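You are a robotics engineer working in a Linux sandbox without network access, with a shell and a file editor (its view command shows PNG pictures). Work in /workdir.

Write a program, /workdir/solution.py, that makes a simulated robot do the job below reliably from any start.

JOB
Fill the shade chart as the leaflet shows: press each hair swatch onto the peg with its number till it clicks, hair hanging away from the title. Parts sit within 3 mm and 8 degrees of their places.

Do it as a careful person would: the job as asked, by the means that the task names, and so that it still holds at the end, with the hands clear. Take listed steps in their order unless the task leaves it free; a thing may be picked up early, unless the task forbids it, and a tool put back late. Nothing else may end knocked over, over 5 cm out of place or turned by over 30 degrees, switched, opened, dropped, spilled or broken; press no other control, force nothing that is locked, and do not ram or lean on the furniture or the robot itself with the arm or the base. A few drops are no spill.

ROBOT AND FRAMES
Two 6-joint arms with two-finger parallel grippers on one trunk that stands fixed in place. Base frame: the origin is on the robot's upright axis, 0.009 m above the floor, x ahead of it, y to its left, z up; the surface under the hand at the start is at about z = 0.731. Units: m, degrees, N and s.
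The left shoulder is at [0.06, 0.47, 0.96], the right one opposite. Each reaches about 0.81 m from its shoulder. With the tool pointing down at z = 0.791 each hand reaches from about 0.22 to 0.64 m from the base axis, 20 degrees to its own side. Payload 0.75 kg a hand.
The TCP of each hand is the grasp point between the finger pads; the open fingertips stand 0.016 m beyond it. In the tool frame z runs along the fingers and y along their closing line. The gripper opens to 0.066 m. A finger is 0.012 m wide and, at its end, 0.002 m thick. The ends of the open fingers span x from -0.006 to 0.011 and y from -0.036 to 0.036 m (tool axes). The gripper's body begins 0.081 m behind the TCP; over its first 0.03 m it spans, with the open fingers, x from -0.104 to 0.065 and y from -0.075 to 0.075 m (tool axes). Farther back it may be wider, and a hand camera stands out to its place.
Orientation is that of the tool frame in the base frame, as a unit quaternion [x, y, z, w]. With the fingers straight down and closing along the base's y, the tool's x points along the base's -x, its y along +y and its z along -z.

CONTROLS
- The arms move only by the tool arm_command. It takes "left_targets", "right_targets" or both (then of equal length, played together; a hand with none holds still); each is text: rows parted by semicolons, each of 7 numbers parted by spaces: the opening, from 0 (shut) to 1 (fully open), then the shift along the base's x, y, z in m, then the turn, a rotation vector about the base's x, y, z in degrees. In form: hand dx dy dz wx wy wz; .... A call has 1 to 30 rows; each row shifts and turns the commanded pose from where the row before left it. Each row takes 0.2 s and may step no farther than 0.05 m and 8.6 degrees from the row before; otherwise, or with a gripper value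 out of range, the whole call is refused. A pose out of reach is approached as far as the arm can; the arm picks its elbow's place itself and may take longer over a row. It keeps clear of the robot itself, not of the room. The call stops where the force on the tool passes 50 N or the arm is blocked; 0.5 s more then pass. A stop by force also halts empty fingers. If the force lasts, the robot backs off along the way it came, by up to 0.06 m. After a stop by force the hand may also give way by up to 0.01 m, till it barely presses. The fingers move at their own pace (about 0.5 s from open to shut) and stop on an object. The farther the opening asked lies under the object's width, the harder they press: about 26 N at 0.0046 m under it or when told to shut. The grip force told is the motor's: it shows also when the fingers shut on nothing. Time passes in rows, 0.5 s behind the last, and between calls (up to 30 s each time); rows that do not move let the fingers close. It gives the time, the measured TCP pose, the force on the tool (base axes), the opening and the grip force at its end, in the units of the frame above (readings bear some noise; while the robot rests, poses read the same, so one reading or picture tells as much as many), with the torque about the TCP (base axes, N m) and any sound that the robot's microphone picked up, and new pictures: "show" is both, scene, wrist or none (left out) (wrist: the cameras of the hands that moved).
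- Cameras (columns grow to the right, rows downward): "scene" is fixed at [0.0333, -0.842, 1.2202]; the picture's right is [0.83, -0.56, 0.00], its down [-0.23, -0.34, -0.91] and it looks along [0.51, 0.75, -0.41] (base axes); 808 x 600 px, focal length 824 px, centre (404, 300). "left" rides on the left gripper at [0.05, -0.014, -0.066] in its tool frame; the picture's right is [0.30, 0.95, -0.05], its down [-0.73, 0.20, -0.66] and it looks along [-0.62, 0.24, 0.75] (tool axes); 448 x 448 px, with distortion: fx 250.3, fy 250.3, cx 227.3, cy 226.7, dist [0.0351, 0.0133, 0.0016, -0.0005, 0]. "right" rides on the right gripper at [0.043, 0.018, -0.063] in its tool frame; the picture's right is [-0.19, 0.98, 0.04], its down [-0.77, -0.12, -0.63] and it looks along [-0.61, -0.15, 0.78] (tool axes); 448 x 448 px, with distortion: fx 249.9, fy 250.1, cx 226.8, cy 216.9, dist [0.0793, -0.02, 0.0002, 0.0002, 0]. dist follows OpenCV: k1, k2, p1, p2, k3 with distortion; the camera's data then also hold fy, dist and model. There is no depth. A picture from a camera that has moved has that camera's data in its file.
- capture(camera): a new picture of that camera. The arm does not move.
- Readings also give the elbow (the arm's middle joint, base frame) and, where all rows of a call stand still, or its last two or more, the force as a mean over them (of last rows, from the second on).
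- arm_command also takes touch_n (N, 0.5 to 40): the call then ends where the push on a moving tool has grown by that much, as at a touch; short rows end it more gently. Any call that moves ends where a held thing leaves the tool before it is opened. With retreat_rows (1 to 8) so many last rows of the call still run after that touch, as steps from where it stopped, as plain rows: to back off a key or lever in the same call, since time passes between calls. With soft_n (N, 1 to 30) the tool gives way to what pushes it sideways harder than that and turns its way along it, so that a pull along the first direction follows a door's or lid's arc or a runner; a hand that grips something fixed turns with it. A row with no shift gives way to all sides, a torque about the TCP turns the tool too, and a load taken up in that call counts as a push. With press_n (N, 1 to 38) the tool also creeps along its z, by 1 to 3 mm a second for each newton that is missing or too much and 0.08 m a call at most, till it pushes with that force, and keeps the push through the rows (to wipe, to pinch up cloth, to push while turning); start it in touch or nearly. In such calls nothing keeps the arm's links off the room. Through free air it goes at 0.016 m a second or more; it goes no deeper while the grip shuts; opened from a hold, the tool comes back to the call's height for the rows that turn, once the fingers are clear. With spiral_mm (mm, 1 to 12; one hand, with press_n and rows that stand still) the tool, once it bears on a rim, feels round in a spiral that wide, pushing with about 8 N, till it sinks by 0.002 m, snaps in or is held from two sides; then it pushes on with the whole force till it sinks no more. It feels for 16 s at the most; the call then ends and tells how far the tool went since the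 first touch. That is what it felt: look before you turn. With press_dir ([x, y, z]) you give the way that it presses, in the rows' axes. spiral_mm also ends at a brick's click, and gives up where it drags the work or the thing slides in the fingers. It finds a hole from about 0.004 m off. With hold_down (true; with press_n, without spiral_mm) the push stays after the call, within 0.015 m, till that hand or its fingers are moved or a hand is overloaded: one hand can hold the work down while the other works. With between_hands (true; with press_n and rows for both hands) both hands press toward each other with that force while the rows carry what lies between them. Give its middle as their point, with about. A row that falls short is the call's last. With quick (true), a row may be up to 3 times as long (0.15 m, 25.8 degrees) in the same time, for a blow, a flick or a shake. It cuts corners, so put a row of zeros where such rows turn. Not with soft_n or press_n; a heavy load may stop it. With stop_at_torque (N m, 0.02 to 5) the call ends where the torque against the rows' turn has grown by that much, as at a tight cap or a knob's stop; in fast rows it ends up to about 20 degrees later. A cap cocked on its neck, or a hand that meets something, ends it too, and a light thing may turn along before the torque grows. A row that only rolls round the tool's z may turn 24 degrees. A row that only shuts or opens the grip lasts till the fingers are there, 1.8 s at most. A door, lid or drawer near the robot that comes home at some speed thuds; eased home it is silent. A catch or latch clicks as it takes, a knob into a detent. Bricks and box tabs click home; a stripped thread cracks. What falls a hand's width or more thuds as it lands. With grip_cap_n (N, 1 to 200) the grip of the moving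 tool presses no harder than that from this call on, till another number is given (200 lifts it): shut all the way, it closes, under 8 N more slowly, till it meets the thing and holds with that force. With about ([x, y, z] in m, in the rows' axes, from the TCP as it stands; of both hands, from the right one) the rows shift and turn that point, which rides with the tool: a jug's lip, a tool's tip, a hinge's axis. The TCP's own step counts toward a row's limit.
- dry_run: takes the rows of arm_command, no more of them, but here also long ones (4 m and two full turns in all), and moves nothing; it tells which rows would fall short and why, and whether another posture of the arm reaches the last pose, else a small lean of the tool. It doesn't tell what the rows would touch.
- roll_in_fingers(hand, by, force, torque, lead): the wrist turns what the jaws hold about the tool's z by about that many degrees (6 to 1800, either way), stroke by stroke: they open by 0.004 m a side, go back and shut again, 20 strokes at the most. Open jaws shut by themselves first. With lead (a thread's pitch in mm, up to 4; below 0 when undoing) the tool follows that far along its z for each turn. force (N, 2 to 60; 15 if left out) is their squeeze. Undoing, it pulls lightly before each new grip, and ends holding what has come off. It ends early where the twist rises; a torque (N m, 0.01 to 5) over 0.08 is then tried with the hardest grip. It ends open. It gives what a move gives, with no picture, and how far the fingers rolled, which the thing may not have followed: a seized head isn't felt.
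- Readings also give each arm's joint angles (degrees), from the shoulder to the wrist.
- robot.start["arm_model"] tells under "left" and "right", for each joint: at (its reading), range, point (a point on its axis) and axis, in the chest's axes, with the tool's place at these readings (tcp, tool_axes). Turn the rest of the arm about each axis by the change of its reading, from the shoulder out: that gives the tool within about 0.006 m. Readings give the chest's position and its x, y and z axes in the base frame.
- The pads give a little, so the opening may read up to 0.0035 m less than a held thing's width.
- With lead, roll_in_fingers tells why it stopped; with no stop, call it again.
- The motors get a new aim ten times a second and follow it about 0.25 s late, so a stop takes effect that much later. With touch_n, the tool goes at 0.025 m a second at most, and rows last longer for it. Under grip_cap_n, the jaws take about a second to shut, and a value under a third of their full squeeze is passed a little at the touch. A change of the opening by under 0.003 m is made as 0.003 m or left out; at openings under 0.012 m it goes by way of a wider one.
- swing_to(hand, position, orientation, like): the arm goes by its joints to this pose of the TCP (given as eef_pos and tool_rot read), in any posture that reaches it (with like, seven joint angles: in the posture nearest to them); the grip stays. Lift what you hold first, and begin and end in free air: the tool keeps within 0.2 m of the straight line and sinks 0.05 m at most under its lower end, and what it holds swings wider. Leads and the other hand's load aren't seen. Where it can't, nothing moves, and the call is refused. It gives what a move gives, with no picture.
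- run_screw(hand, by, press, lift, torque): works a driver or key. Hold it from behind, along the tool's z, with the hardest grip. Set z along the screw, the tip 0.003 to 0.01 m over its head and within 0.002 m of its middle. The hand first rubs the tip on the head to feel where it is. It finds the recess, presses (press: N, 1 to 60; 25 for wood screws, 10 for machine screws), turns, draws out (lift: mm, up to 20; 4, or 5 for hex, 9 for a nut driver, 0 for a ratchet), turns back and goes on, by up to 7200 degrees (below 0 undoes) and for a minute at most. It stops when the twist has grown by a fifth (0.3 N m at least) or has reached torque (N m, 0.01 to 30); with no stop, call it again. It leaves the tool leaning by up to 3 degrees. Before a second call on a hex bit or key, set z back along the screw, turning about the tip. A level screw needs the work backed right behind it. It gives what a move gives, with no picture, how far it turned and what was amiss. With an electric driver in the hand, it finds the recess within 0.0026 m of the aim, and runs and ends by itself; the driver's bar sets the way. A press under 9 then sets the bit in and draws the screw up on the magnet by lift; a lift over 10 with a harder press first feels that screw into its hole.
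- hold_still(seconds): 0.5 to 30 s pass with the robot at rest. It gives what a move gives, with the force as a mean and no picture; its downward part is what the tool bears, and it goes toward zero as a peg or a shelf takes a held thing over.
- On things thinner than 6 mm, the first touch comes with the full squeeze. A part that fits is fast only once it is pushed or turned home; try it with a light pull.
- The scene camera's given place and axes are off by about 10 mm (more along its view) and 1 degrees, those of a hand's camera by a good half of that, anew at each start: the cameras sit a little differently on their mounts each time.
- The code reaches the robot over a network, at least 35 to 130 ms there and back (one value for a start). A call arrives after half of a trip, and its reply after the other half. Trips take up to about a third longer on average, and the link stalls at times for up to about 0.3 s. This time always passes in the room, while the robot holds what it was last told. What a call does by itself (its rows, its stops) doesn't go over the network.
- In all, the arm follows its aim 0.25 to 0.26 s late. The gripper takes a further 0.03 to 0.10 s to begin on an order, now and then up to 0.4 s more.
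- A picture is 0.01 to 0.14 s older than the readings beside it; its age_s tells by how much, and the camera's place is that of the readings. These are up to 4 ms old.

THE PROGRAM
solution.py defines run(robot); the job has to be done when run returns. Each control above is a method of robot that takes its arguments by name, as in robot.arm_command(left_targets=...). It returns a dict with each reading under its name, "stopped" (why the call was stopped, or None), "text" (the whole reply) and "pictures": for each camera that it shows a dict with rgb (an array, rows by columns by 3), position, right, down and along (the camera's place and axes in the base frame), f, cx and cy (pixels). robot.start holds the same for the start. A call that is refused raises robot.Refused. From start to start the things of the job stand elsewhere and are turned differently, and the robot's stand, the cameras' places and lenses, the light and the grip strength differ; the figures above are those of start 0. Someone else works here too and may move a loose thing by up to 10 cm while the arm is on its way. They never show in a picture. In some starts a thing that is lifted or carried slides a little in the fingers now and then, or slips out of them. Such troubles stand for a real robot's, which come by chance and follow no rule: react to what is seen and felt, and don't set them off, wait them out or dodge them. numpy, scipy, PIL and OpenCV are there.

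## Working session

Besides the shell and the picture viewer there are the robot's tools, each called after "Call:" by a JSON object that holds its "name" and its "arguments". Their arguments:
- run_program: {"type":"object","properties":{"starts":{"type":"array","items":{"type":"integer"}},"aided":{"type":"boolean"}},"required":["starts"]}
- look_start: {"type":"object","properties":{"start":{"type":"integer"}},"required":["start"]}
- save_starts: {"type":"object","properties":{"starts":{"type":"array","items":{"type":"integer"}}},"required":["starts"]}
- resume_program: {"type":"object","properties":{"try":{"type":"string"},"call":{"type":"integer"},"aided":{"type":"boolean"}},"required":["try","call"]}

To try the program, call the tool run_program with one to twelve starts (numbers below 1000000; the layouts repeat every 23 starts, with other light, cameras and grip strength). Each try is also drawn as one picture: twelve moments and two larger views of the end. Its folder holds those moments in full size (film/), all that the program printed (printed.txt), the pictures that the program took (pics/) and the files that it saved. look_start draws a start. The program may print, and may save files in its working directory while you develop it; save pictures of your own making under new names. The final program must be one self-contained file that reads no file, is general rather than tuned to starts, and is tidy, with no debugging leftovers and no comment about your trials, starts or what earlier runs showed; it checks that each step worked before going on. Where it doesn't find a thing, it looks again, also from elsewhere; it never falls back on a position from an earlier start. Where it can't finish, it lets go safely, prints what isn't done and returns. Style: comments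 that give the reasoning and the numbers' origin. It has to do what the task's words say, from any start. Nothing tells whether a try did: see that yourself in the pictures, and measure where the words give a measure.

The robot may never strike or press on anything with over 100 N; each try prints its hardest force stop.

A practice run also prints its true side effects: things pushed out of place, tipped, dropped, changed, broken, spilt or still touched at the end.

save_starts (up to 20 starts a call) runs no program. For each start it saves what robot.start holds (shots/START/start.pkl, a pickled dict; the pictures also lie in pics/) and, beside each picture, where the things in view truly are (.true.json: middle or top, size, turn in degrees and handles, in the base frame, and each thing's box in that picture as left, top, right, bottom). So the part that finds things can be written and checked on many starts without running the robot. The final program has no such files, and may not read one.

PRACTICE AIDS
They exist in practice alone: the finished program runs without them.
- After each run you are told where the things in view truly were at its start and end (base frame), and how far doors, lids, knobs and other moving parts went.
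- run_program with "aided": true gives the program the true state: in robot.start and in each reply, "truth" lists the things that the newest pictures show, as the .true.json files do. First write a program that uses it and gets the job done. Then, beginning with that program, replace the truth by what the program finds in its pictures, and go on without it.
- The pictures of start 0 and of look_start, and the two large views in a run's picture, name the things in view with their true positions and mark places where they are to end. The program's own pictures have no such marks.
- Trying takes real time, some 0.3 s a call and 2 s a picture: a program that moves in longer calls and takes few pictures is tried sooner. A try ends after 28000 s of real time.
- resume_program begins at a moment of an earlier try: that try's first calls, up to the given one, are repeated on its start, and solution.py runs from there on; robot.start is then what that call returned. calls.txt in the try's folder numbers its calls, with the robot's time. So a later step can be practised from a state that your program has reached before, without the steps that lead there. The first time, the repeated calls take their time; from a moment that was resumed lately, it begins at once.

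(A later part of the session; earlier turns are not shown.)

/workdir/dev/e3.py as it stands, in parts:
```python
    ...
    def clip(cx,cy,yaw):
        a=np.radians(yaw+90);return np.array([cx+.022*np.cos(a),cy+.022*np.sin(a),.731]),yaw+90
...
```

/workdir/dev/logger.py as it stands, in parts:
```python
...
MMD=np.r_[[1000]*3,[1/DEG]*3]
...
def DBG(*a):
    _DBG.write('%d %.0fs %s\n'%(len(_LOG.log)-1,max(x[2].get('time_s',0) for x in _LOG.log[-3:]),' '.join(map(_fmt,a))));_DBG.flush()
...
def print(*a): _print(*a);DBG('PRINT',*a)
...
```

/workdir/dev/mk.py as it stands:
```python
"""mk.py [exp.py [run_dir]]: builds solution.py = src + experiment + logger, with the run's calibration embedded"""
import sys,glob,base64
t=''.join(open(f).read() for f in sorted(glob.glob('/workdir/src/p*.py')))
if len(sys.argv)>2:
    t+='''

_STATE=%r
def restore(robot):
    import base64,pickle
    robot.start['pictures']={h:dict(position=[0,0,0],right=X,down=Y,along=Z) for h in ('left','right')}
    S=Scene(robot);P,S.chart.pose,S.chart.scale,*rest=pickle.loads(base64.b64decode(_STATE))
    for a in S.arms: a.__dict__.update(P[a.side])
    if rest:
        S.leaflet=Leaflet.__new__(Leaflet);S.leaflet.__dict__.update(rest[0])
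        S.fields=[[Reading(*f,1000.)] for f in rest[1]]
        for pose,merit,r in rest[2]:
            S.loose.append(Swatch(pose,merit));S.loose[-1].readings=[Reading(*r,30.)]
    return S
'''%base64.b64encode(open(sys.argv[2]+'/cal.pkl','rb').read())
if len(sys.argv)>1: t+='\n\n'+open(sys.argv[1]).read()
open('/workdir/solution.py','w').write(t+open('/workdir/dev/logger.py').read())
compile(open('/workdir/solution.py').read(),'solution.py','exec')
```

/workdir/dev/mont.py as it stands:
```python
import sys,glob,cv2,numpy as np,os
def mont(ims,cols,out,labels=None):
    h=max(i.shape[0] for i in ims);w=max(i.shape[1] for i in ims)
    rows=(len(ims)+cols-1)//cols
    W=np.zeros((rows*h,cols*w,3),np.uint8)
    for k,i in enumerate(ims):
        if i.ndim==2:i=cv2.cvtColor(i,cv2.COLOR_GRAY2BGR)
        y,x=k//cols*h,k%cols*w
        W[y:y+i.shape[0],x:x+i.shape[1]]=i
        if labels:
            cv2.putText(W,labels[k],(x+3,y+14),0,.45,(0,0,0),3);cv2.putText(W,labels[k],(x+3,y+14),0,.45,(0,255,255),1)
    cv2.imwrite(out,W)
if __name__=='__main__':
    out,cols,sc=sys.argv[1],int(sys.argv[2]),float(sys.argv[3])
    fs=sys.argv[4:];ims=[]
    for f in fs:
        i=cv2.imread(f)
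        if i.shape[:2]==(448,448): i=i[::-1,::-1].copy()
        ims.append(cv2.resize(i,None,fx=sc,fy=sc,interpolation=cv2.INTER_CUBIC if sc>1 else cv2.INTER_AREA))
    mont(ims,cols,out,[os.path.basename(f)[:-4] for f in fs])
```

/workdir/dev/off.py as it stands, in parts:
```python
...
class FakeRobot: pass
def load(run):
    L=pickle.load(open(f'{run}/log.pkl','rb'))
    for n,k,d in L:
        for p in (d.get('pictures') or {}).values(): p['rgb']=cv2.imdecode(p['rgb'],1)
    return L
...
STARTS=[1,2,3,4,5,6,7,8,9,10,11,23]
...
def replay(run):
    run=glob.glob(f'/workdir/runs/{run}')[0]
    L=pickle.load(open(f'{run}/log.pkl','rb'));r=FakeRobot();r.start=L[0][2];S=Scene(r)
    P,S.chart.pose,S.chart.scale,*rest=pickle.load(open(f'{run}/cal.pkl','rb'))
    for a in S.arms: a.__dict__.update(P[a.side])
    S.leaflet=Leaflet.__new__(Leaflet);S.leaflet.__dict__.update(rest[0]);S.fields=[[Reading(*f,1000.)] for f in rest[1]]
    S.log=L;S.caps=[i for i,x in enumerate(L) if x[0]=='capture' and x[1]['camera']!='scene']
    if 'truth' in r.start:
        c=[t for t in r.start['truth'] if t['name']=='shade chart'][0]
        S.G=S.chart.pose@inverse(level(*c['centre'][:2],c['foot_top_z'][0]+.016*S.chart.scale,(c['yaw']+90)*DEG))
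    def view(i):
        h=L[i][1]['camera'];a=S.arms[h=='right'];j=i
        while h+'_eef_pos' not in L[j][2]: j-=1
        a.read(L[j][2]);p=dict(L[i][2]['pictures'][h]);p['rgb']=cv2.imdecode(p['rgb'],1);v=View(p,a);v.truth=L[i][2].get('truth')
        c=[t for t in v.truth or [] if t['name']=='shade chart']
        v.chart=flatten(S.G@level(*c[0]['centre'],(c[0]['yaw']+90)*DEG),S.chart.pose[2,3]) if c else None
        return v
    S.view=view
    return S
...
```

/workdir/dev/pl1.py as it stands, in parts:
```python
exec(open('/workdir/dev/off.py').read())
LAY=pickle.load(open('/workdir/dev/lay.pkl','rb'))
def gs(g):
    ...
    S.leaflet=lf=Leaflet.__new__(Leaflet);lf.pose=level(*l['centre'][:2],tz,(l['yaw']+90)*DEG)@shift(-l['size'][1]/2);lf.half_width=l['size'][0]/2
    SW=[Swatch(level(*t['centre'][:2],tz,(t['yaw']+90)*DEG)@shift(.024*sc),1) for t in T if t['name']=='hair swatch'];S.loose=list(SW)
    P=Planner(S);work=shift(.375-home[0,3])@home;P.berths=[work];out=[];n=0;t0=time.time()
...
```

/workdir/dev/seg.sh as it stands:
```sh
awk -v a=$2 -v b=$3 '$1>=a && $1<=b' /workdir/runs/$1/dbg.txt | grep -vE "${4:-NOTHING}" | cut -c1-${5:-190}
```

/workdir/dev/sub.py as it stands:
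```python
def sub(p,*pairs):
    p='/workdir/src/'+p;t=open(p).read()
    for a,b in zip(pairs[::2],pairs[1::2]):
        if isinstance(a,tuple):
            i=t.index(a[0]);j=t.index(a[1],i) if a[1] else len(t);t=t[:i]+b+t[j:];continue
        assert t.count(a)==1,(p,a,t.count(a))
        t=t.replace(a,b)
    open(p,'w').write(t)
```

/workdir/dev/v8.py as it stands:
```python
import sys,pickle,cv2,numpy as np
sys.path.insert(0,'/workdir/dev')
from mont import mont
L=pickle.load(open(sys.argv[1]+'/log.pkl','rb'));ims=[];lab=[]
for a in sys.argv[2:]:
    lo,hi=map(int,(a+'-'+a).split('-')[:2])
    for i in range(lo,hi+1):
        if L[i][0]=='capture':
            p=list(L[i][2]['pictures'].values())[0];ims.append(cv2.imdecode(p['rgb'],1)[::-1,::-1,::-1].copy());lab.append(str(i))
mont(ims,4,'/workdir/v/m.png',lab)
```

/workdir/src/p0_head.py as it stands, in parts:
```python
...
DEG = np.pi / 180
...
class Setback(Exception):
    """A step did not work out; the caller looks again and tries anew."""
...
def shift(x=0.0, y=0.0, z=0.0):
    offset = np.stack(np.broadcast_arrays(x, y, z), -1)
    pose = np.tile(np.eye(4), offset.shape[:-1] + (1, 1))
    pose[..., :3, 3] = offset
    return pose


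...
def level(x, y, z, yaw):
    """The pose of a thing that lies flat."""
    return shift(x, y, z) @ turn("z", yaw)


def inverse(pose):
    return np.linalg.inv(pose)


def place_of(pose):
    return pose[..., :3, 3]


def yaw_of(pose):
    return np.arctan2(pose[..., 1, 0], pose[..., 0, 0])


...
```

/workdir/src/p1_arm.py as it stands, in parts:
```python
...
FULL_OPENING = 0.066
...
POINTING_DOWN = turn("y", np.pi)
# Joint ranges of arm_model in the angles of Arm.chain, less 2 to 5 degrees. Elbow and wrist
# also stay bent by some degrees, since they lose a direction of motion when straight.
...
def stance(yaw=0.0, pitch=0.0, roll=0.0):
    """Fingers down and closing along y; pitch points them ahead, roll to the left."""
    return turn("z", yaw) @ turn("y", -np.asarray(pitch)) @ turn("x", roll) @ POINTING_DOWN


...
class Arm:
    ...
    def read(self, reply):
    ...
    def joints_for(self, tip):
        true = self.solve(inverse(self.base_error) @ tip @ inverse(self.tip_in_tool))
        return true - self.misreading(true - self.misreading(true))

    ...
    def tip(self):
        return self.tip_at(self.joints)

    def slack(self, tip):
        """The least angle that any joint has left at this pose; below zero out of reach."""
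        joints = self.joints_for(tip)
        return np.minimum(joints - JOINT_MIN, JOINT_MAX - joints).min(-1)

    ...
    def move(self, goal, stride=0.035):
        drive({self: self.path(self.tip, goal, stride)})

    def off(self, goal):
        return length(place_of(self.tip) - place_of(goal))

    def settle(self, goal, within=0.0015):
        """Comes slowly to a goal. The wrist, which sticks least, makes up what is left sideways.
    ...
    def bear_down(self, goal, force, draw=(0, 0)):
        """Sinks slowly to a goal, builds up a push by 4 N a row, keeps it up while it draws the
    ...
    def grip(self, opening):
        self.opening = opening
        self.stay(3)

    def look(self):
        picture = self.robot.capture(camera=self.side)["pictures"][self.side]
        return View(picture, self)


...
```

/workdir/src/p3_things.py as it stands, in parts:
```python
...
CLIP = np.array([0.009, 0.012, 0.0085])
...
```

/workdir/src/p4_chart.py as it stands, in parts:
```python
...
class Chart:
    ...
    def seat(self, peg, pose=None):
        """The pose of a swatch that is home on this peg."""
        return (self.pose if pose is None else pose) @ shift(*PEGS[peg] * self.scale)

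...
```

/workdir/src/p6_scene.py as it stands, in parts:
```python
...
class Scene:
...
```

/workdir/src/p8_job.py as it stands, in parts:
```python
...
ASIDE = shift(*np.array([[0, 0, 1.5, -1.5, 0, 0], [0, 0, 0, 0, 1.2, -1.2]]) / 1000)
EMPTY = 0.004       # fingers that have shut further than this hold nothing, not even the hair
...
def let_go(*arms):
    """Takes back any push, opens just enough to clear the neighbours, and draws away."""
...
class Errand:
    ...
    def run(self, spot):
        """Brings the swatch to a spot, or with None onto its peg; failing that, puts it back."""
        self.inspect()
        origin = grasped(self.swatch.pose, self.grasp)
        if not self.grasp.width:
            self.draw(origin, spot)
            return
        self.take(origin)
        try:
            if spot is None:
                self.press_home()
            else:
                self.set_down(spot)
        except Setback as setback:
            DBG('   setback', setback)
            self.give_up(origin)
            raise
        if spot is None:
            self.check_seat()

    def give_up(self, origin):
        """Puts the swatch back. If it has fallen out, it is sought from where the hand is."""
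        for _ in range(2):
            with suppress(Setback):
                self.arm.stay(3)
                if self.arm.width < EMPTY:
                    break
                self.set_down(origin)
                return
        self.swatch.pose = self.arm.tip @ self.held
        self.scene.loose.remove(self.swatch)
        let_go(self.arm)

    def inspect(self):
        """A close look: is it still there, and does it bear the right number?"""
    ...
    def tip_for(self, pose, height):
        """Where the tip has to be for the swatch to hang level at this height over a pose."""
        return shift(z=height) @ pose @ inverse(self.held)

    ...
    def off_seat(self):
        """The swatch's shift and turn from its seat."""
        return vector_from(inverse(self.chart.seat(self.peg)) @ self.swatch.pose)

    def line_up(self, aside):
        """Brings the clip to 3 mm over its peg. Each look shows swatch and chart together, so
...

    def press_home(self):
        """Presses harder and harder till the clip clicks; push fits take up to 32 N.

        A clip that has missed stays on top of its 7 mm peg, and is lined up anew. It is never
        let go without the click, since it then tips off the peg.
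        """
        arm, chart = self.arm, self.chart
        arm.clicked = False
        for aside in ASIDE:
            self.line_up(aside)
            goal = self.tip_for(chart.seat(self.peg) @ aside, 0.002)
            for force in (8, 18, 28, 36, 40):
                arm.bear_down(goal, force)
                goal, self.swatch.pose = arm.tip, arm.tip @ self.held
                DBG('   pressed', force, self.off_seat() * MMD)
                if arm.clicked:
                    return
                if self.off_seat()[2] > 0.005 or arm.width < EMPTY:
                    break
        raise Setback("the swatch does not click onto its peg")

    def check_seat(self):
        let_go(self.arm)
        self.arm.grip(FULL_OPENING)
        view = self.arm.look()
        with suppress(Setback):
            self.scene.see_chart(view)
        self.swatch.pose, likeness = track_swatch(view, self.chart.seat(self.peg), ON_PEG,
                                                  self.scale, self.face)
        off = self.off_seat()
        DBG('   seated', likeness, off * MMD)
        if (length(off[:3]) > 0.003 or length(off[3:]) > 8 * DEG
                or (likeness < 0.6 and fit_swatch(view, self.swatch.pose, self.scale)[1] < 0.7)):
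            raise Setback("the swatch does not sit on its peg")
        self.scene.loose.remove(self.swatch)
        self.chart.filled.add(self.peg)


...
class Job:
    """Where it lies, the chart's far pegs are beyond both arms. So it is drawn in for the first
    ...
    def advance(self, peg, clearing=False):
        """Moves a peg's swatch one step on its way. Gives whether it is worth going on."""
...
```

```bash
cd /workdir && python3 dev/v8.py runs/019_start34 326-352 378-382
```

```text
(no output)
```

View /workdir/v/m.png

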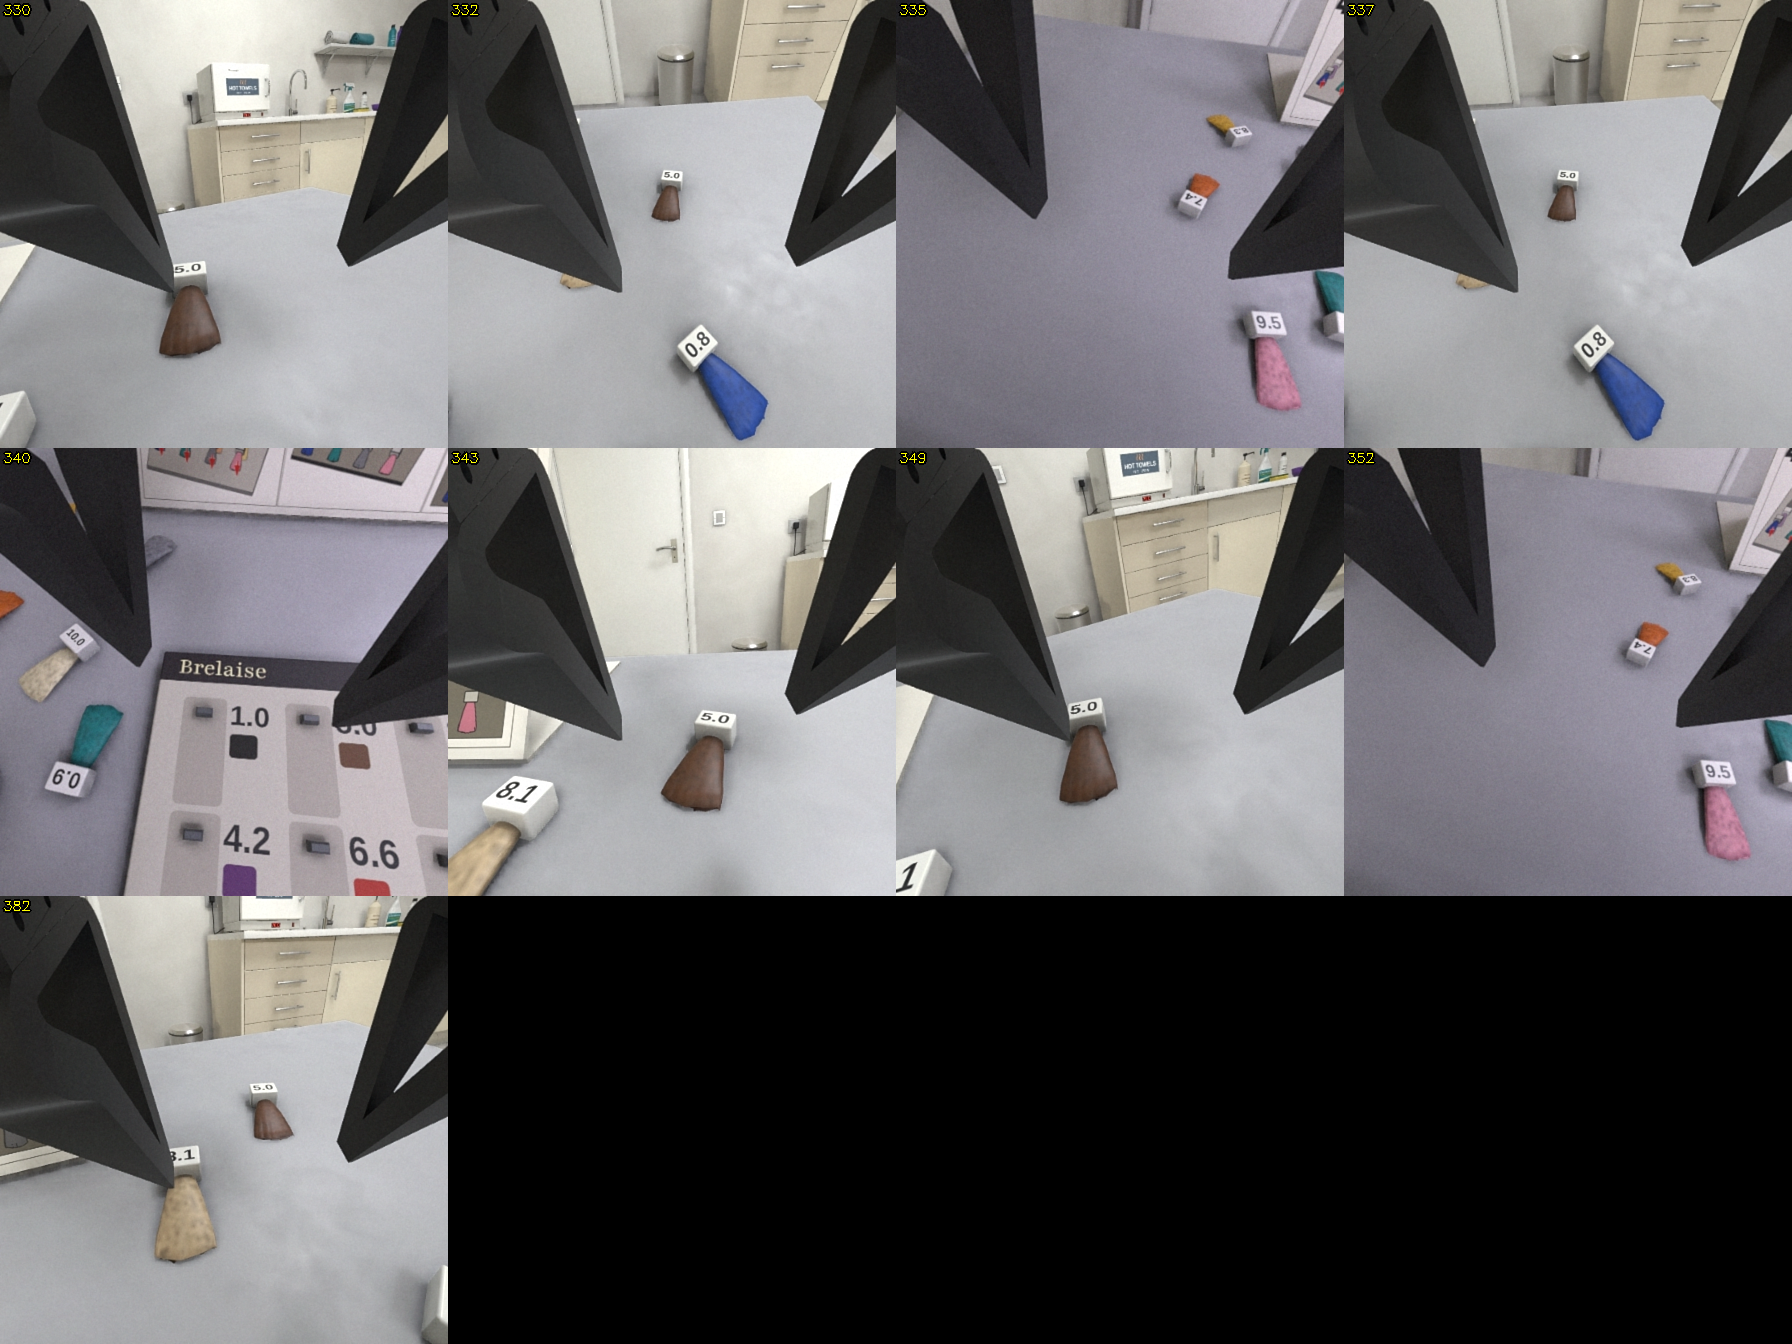

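```bash
cd /workdir && bash dev/seg.sh 019_start34 105 150 'approach'; echo; bash dev/seg.sh 019_start34 322 392 'approach'
```

```text
107 215s    chart [ 1.4  0.3 -0.1  0.1  0.1  0.7]
107 215s PLAN 0 R(180,15) <520 -158 737 -157d> <314 -12 754 7d>
110 222s    inspect 1.35 [-0.1 -0.1  0.   0.   0.   0.1]
111 224s    settle 1 [1.  0.1 1.6]
112 226s    settle 1 [ 0.6 -0.4 -0.4]
113 227s    grip 0 23.8
116 236s    settle 1 [0.3 0.4 0.3]
118 239s    grip 36.8 36.8
119 240s PLAN 0 L(0,0) <314 -12 754 7d> None
122 252s    inspect 1.43 [-2.4  0.2  0.   0.   0.   0.6]
123 254s    settle 1 [ 2.9  0.7 -0.2]
125 257s    settle 2 [-0.3 -0.9  0.2]
126 258s    grip 0 23.8
129 262s    in_hand 0.983 [ 0.7 -0.1  0.4  0.  -0.6 -1. ]
129 262s    chart [-0.9 -0.1  0.7  0.2  0.2 -0. ]
130 264s    settle 1 [-0.8 -1.1  0.6]
131 264s    in_hand 0.983 [-0.1 -0.   0.2 -0.1 -0.1 -0. ]
131 264s    chart [ 0.2  0.1  1.  -0.   0.3  0.1]
132 266s    settle 1 [0.2 0.4 0.1]
133 268s    pressed 8 [ 0.1 -0.1  1.5 -0.3 -0.   0.2]
134 272s    pressed 18 [ 0.1 -0.1  1.4 -0.3 -0.   0.2]
135 275s    pressed 28 [ 0.1 -0.1  1.1 -0.3 -0.   0.2]
136 279s    pressed 36 [-0.8  0.1 -4.9 -0.1  0.1  0.2]
137 283s    pressed 40 [-0.8 -0.  -4.9 -0.3 -0.   0.3]
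140 286s    in_hand 0.976 [ 1.8  0.   5.8  0.  -1.9  0.4]
140 286s    chart [-0.3  0.5  0.6  0.1  0.2 -0.1]
140 286s    setback the fingers hold the clip too near its edge to press it
143 292s    settle 1 [2.5 0.2 0.8]
145 294s    grip 36.8 36.8
146 296s SETBACK 0 the fingers hold the clip too near its edge to press it
148 298s    chart [ 0.7  0.1  0.3 -0.   0.   0.1]
148 298s PLAN 0 L(180,15) <314 -12 754 8d> None
150 305s    inspect 1.37 [-0.3  0.1  0.   0.   0.   0.2]

322 633s SETBACK 0 the fingers hold the clip too near its edge to press it
322 633s PLAN 1 R(31,35,DRAW-38) <751 -235 737 -10d> <690 -257 737 -10d>
325 642s    inspect 1.41 [0.9 0.5 0.  0.  0.  0.4]
326 644s    settle 1 [-0.1 -0.2  1.9]
328 652s PLAN 1 R(0,30) <690 -257 737 -10d> <550 -360 737 60d>
330 655s SETBACK 1 the swatch is not where it was
340 678s    chart [ 0.3 -0.2  0.1  0.2 -0.2  0.2]
340 678s PLAN 1 R(31,30,DRAW-38) <748 -236 737 -11d> <687 -259 737 -11d>
343 685s    inspect 1.42 [1.  0.6 0.  0.  0.  0.3]
345 689s    settle 2 [ 0.7 -1.5 -0.5]
347 697s PLAN 1 R(0,20,r7) <687 -259 737 -11d> <301 64 754 8d>
349 699s SETBACK 1 the swatch is not where it was
357 719s    chart [-0.1 -0.1  0.2  0.2 -0.2  0. ]
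357 719s PLAN 1 R(31,30,DRAW-38) <746 -237 737 -11d> <685 -259 737 -11d>
360 726s    inspect 1.44 [ 0.4 -0.2  0.   0.   0.  -0.1]
362 730s    settle 2 [ 0.5  0.8 -0.4]
364 738s PLAN 1 R(0,20,r7) <685 -259 737 -11d> <301 64 754 8d>
366 740s SETBACK 1 the swatch is not where it was
374 760s    chart [-0.5  0.1  0.1  0.2 -0.1 -0.2]
374 760s SETBACK 1 no hand can bring its swatch there
374 760s PLAN 2 R(36,25,DRAW-38) <673 -149 737 -7d> <617 -181 737 -7d>
377 767s    inspect 1.42 [ 1.9 -0.2  0.   0.   0.   0.8]
378 770s    settle 1 [ 2.5 -1.2  1.3]
380 778s PLAN 2 R(0,15) <617 -181 737 -6d> <300 64 754 8d>
382 780s SETBACK 2 the swatch is not where it was
390 800s    chart [ 0.1 -0.1  0.3  0.2 -0.1  0.1]
390 800s SETBACK 2 no hand can bring its swatch there
390 800s PLAN 3 L(0,0) <481 319 737 -30d> <300 63 754 8d>
392 803s    inspect 1.45 [ 0.7  0.1  0.   0.   0.  -0.3]
```

```bash
cd /workdir && cat > dev/pl2.py <<'E'
exec(open('/workdir/dev/off.py').read())
LAY=pickle.load(open('/workdir/dev/lay.pkl','rb'))
C=[];R=[]
for s in STARTS:
    st,T=LAY[s]
    c=[t for t in T if t['name']=='shade chart'][0];sc=c['size'][0]/.32
    ch=level(*c['centre'][:2],c['foot_top_z'][0],(c['yaw']+90)*DEG);C.append(ch)
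    R.append([inverse(ch)@level(*t['centre'][:2],ch[2,3],(t['yaw']+90)*DEG) for t in T if t['name']=='hair swatch'])
    r=np.array(R[-1]);o=np.argsort(-r[:,0,3])[:2]
    print(s,ch[:3,3]*1000,round(yaw_of(ch)/DEG),'%.2f'%sc,[(r[i,:2,3]*1000).round().tolist()+[round(yaw_of(r[i])/DEG)] for i in o])
r=FakeRobot();r.start=st;S=Scene(r);print(S.arms[0].links,S.arms[0].hand_length)
P=np.array([[c@np.array(r)@shift(.024) for c in C] for r in R]).reshape(-1,12,4,4)
def fam(x,z,turns,rolls,pitches): return [shift(x,0,z)@stance((y+t)*DEG,p*DEG,ro*DEG)@shift(z=.005) for y in (0,180) for t in turns for ro in rolls for p in pitches]
def ok(F): return np.any([a.slack(P@t)>0 for a in S.arms for t in F],0)
p40=range(-30,41,5)
got=ok(fam(0,.0105,[0],[0,7,-7,14,-14],p40))
def rep(n): print(n,(~got).any(1).mean())
rep('clip')
for n,F in [('ends',fam(0,.016,[90],[0],p40)),('hair25',fam(-.025,.006,[0],[0],p40)),('hair32',fam(-.032,.006,[0],[0],p40)),('hair32 obl15',fam(-.032,.006,[15,-15],[0],p40)),('hair32 obl30',fam(-.032,.006,[30,-30],[0],p40)),('p45',fam(-.032,.006,[0,15,-15,30,-30],[0],[45])+fam(0,.0105,[0,20,-20],[0],[45])),('p48',fam(-.032,.006,[0,15,-15,30,-30],[0],[48])+fam(0,.0105,[0,20,-20],[0],[48])),('hair44',fam(-.044,.006,[0,15,-15,30,-30],[0],[35,40,45,48]))]:
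    got|=ok(F);rep(n)
a=S.arms[0]
for p in (30,35,40,45,50):
    d=np.arange(.6,.8,.005);t=shift(.06+d,.47,.738)@stance(0,p*DEG);q=a.joints_for(t)/DEG
    print(p,[(round(d[q[:,2]>e].max(),3),q[q[:,2]>e][-1,4].round()) for e in (14,8,1)])
print(st['arm_model']['left']['range'],st['arm_model']['left']['at'],a.joints/DEG)
E
python3 dev/pl2.py
```

```text
1 [537.  49. 739.] 1 1.07 [[177.0, -311.0, -168], [122.0, 301.0, -4]]
2 [524.  14. 732.] -1 1.07 [[173.0, -293.0, -22], [112.0, 340.0, 176]]
3 [529. -21. 737.] -9 0.93 [[145.0, -261.0, -9], [74.0, 208.0, -8]]
4 [509. -10. 732.] -2 0.93 [[178.0, 200.0, 11], [128.0, 281.0, 45]]
5 [537.  25. 738.] 3 0.95 [[183.0, 225.0, -172], [142.0, 281.0, 1]]
6 [545.  15. 732.] 3 1.03 [[138.0, -225.0, -57], [93.0, 238.0, -24]]
7 [518.  17. 740.] -5 1.01 [[156.0, -223.0, 146], [99.0, -309.0, -30]]
8 [541. -23. 736.] -6 1.02 [[108.0, 322.0, -160], [90.0, -333.0, -32]]
9 [527.  31. 741.] 1 0.99 [[133.0, -267.0, -178], [121.0, 316.0, -169]]
10 [520.  19. 738.] -1 1.03 [[169.0, 304.0, 25], [122.0, 213.0, -166]]
11 [539.  59. 737.] 6 1.02 [[165.0, -308.0, -16], [125.0, 327.0, -151]]
23 [532. -84. 731.] 0 0.95 [[198.0, -241.0, -10], [122.0, 325.0, -147]]
[0.31 0.3  0.2 ] 0.2158272754155448
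clip 0.2569444444444444
ends 0.20833333333333334
hair25 0.20833333333333334
hair32 0.20833333333333334
hair32 obl15 0.13194444444444445
hair32 obl30 0.10416666666666667
p45 0.10416666666666667
p48 0.09027777777777778
hair44 0.06944444444444445
30 [(np.float64(0.7), np.float64(47.0)), (np.float64(0.705), np.float64(50.0)), (np.float64(0.705), np.float64(50.0))]
35 [(np.float64(0.72), np.float64(44.0)), (np.float64(0.72), np.float64(44.0)), (np.float64(0.72), np.float64(44.0))]
40 [(np.float64(0.73), np.float64(35.0)), (np.float64(0.735), np.float64(38.0)), (np.float64(0.735), np.float64(38.0))]
45 [(np.float64(0.745), np.float64(30.0)), (np.float64(0.75), np.float64(34.0)), (np.float64(0.75), np.float64(34.0))]
50 [(np.float64(0.755), np.float64(23.0)), (np.float64(0.76), np.float64(26.0)), (np.float64(0.76), np.float64(26.0))]
[[-175.0, 175.0], [-104.0, 70.0], [0.0, 0.0], [2.0, 178.0], [-175.0, 175.0], [-105.0, 126.0], [-175.0, 175.0]] [52.97, 21.04, 0.0, 68.76, -0.01, 91.17, 52.66] [-53.   -57.77  57.6    0.12  91.08 -52.65]
```

```bash
cd /workdir && python3 - <<'E'
exec(open('dev/sub.py').read())
sub('p8_job.py',
('    def press_home(self):','    def check_seat'),
'''    def put_on(self):
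        """Sinks the clip onto its peg and pushes; an easy fit clicks here already.

        A clip that has missed stays on top of its 7 mm peg, and is lined up anew.
        """
        arm, chart = self.arm, self.chart
        arm.clicked = False
        for aside in ASIDE:
            self.line_up(aside)
            goal = self.tip_for(chart.seat(self.peg) @ aside, 0.002)
            for force in (8, 20):
                arm.bear_down(goal, force)
                goal, self.swatch.pose = arm.tip, arm.tip @ self.held
                DBG('   pressed', force, self.off_seat() * MMD)
                sunk = self.off_seat()[2] < 0.0045 and arm.width > EMPTY
                if arm.clicked or not sunk:
                    break
            if arm.clicked or sunk:
                return
        raise Setback("the clip does not go onto its peg")

    def press_home(self):
        """Presses on the clip's top with shut fingers till it clicks.

        Push fits take up to 32 N, and under that much the clip would slide up between the pads.
        """
        arm, top = self.arm, self.chart.seat(self.peg) @ shift(z=2 * CLIP[2] * self.scale)
        # A leaning hand bears with the lower corner of its fingers' ends.
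        corner = shift(-0.005 * np.clip(arm.tip[2, 0] / np.sin(5 * DEG), -1, 1))
        goal = shift(*place_of(top) - place_of(arm.tip @ corner)) @ arm.tip
        arm.grip(0)
        arm.settle(shift(z=0.006) @ goal)
        goal = shift(z=0.001) @ goal
        for force in (24, 34, 42):
            arm.bear_down(goal, force)
            DBG('   topped', force, (place_of(arm.tip) - place_of(goal)) * 1000)
            if arm.clicked:
                break
            goal = arm.tip
        arm.move(shift(z=0.03) @ arm.tip @ shift(z=-0.015), stride=0.012)

''',
'''                self.press_home()
            else:''','''                self.put_on()
            else:''',
'''        if spot is None:
            self.check_seat()
''','''        if spot is None:
            let_go(self.arm)
            if not self.arm.clicked:
                self.arm.look()  # DBG
                self.press_home()
            self.check_seat()
''',
'''        let_go(self.arm)
        self.arm.grip(FULL_OPENING)
''','''        self.arm.grip(FULL_OPENING)
''',
'''        self.scene.loose.remove(self.swatch)
        self.chart.filled.add''','''        if not self.arm.clicked:
            raise Setback("the swatch does not click")
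        self.scene.loose.remove(self.swatch)
        self.chart.filled.add''')
E
cat > dev/x6.py <<'E'
def run(robot):
    scene=restore(robot);job=Job(scene)
    for peg in (9,10,8,11):
        while peg not in scene.chart.filled:
            job.advance(peg)
            if job.troubles: return
E
python3 dev/mk.py dev/x6.py runs/019_start34
```

```text
(no output)
```

Call:
{"name": "resume_program", "arguments": {"try": "019_start34", "call": 54, "aided": true}}

```text
start 34: the program ran to its end; ended at 318 s after 141 calls; force stops 0; side effects: none; picture: runs/020_start34/film.png
truly, at the start (base frame, m): hair swatch middle [0.55, -0.148, 0.745], turned 113.0 degrees; hair swatch middle [0.735, -0.23, 0.745], turned -100.0 degrees; hair swatch middle [0.657, -0.146, 0.745], turned -95.0 degrees; hair swatch middle [0.508, 0.255, 0.745], turned -77.0 degrees; hair swatch middle [0.382, -0.231, 0.745], turned 115.0 degrees; hair swatch middle [0.465, -0.204, 0.745], turned -101.0 degrees; hair swatch middle [0.498, 0.416, 0.745], turned 77.0 degrees; hair swatch middle [0.629, 0.397, 0.745], turned 125.0 degrees; hair swatch middle [0.545, -0.259, 0.745], turned -53.0 degrees; hair swatch middle [0.32, 0.175, 0.745], turned 123.0 degrees; hair swatch middle [0.6, 0.295, 0.745], turned 71.0 degrees; hair swatch middle [0.34, 0.337, 0.745], turned -73.0 degrees; shade chart middle [0.539, 0.059, 0.749], turned -84.0 degrees
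truly, at the end (base frame, m): hair swatch middle [0.55, -0.148, 0.745], turned 113.0 degrees; hair swatch middle [0.735, -0.23, 0.745], turned -100.0 degrees; hair swatch middle [0.657, -0.146, 0.745], turned -95.0 degrees; hair swatch middle [0.508, 0.255, 0.745], turned -77.0 degrees; hair swatch middle [0.382, -0.231, 0.745], turned 115.0 degrees; hair swatch middle [0.465, -0.204, 0.745], turned -101.0 degrees; hair swatch middle [0.498, 0.416, 0.745], turned 77.0 degrees; hair swatch middle [0.629, 0.397, 0.745], turned 125.0 degrees; hair swatch middle [0.432, 0.174, 0.762], turned -84.0 degrees; hair swatch middle [0.44, 0.099, 0.762], turned -84.0 degrees; hair swatch middle [0.447, 0.024, 0.762], turned -85.0 degrees; hair swatch middle [0.455, -0.052, 0.762], turned -84.0 degrees; shade chart middle [0.539, 0.059, 0.749], turned -84.0 degrees; chart leaflet middle [0.795, 0.116, 0.879], turned -84.0 degrees
```

```bash
cd /workdir && grep -v 'approach\|chart \[\|in_hand\|grip' runs/020*/dbg.txt
```

```text
0 75s PLAN 9 L(180,-10) <292 162 737 -148d> None
3 81s    inspect 1.42 [-0.   0.3  0.   0.   0.   0.2]
4 83s    settle 1 [0.7 0.1 1.1]
5 85s    settle 1 [-0.3 -0.2 -0.1]
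12 99s    settle 2 [ 1.8 -0.2  0.5]
16 103s    settle 3 [ 0.3  0.1 -0.2]
17 106s    pressed 8 [-0.2  0.1  1.2 -0.2 -0.1 -0. ]
18 109s     ['heard: snap']
18 109s    pressed 20 [ 0.2 -0.1  0.1 -0.5 -0.1 -0.1]
23 114s    seated 0.979 [ 0.2  0.1 -0.1  0.2  0.1  0.2]
23 114s PLAN 10 L(180,10) <569 302 737 160d> <480 320 737 180d>
25 121s    inspect 1.33 [-0.2 -0.6  0.   0.   0.   0.4]
26 123s    settle 1 [-0.4 -0.5  0.3]
27 125s    settle 1 [-0.5 -0.1  0. ]
31 131s    settle 1 [ 0.1 -0.   1.3]
34 135s PLAN 10 L(180,-10) <480 320 737 -180d> None
36 138s    inspect 1.31 [-0.5 -1.4  0.   0.   0.  -1.6]
37 140s    settle 1 [ 0.6 -1.1  0.7]
38 141s    settle 1 [-1.2  0.8 -0.2]
44 154s    settle 2 [-0.8  1.3 -0.8]
48 157s    settle 3 [ 0.2 -0.7  0.3]
49 160s    pressed 8 [-0.   0.3  1.9  0.2 -0.2 -0.2]
50 164s    pressed 20 [ 0.1  0.5  1.4  0.2 -0.2 -0.2]
57 172s    settle 2 [-0.   0.8 -0.5]
58 176s     ['heard: snap']
58 176s    topped 24 [-0.1  0.9 -0.6]
61 179s    seated 0.975 [-0.4 -0.3  0.  -1.6  2.2 -0.8]
61 179s PLAN 8 R(0,0) <554 -245 737 37d> <340 -0 737 0d>
64 190s    inspect 1.39 [ 2.7 -1.4  0.   0.   0.  -0.1]
65 192s    settle 1 [ 0.5 -0.5  1. ]
67 194s    settle 2 [-0.5 -0.7 -0.5]
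71 202s    settle 1 [2.7 0.7 1.2]
74 206s PLAN 8 L(0,0) <343 1 737 -0d> None
77 215s    inspect 1.46 [ 1.7 -0.6  0.   0.   0.  -0.9]
78 217s    settle 1 [ 0.9  0.1 -0.5]
79 219s    settle 1 [-0.3 -0.1  0.3]
84 226s    settle 1 [-1.5 -2.   0.9]
88 230s    settle 3 [ 0.1  0.6 -1. ]
89 233s    pressed 8 [ 0.7  0.4  1.2 -0.1 -0.3 -0.2]
90 236s    pressed 20 [ 0.8  0.3  0.9 -0.2 -0.3 -0.2]
96 243s    settle 1 [ 0.3  0.1 -0.7]
97 247s     ['heard: snap']
97 247s    topped 24 [-0.4  0.2 -0.5]
100 250s    seated 0.992 [ 0.3 -0.2  0.5  0.1  0.  -0.2]
100 250s PLAN 11 L(0,-5) <356 344 737 17d> <340 40 737 30d>
102 254s    inspect 1.45 [ 0.5  0.1  0.   0.   0.  -0.4]
104 257s    settle 2 [-0.4 -0.2 -0.1]
105 259s    settle 1 [ 0.5 -0.1  0. ]
110 268s    settle 2 [-0.6 -1.6  0.4]
113 272s PLAN 11 R(0,10) <339 38 737 30d> None
116 281s    inspect 1.38 [0.7 0.3 0.  0.  0.  0.8]
117 283s    settle 1 [ 1.6 -0.4  1.5]
118 285s    settle 1 [ 0.8 -0.4  0.1]
124 293s    settle 2 [ 0.2 -0.7 -0.4]
129 298s    settle 4 [ 0.4 -1.3 -0.2]
130 301s    pressed 8 [ 0.9  0.6  1.1  0.1 -0.1  0. ]
131 304s    pressed 20 [ 1.   0.6  1.1  0.1 -0.3  0. ]
137 311s    settle 1 [-0.4  1.   0.7]
138 315s     ['heard: snap']
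138 315s    topped 24 [ 1.   0.9 -0.2]
141 318s    seated 0.974 [-0.   0.  -0.  -0.  -0.3  0.2]
```

```bash
cd /workdir && python3 dev/v8.py runs/020_start34 51-61 91-100 132-141; python3 - <<'E'
import pickle
L=pickle.load(open('/workdir/runs/020_start34/log.pkl','rb'))
for i in [54,61,94,100,135,141]:
    for t in L[i][2].get('truth') or []:
        if t['name']=='hair swatch' and t['centre'][2]>.755: print(i,t['centre'],t['size'],t['foot_top_z'],t['yaw'])
E
```

```text
54 [0.44, 0.099, 0.762] [0.032, 0.068, 0.017] [0.753, 0.771] -84.0
54 [0.447, 0.024, 0.763] [0.032, 0.068, 0.017] [0.752, 0.773] -85.0
61 [0.44, 0.099, 0.762] [0.032, 0.068, 0.017] [0.753, 0.771] -84.0
61 [0.447, 0.024, 0.762] [0.032, 0.068, 0.017] [0.753, 0.771] -85.0
94 [0.431, 0.174, 0.763] [0.032, 0.068, 0.017] [0.753, 0.773] -83.0
94 [0.44, 0.099, 0.762] [0.032, 0.068, 0.017] [0.753, 0.771] -84.0
94 [0.447, 0.024, 0.762] [0.032, 0.068, 0.017] [0.753, 0.771] -85.0
100 [0.432, 0.174, 0.762] [0.032, 0.068, 0.017] [0.753, 0.771] -84.0
100 [0.44, 0.099, 0.762] [0.032, 0.068, 0.017] [0.753, 0.771] -84.0
100 [0.447, 0.024, 0.762] [0.032, 0.068, 0.017] [0.753, 0.771] -85.0
135 [0.432, 0.174, 0.762] [0.032, 0.068, 0.017] [0.753, 0.771] -84.0
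135 [0.44, 0.099, 0.762] [0.032, 0.068, 0.017] [0.753, 0.771] -84.0
135 [0.447, 0.024, 0.762] [0.032, 0.068, 0.017] [0.753, 0.771] -85.0
135 [0.455, -0.052, 0.763] [0.032, 0.068, 0.017] [0.752, 0.773] -84.0
141 [0.432, 0.174, 0.762] [0.032, 0.068, 0.017] [0.753, 0.771] -84.0
141 [0.44, 0.099, 0.762] [0.032, 0.068, 0.017] [0.753, 0.771] -84.0
141 [0.447, 0.024, 0.762] [0.032, 0.068, 0.017] [0.753, 0.771] -85.0
141 [0.455, -0.052, 0.762] [0.032, 0.068, 0.017] [0.753, 0.771] -84.0
```

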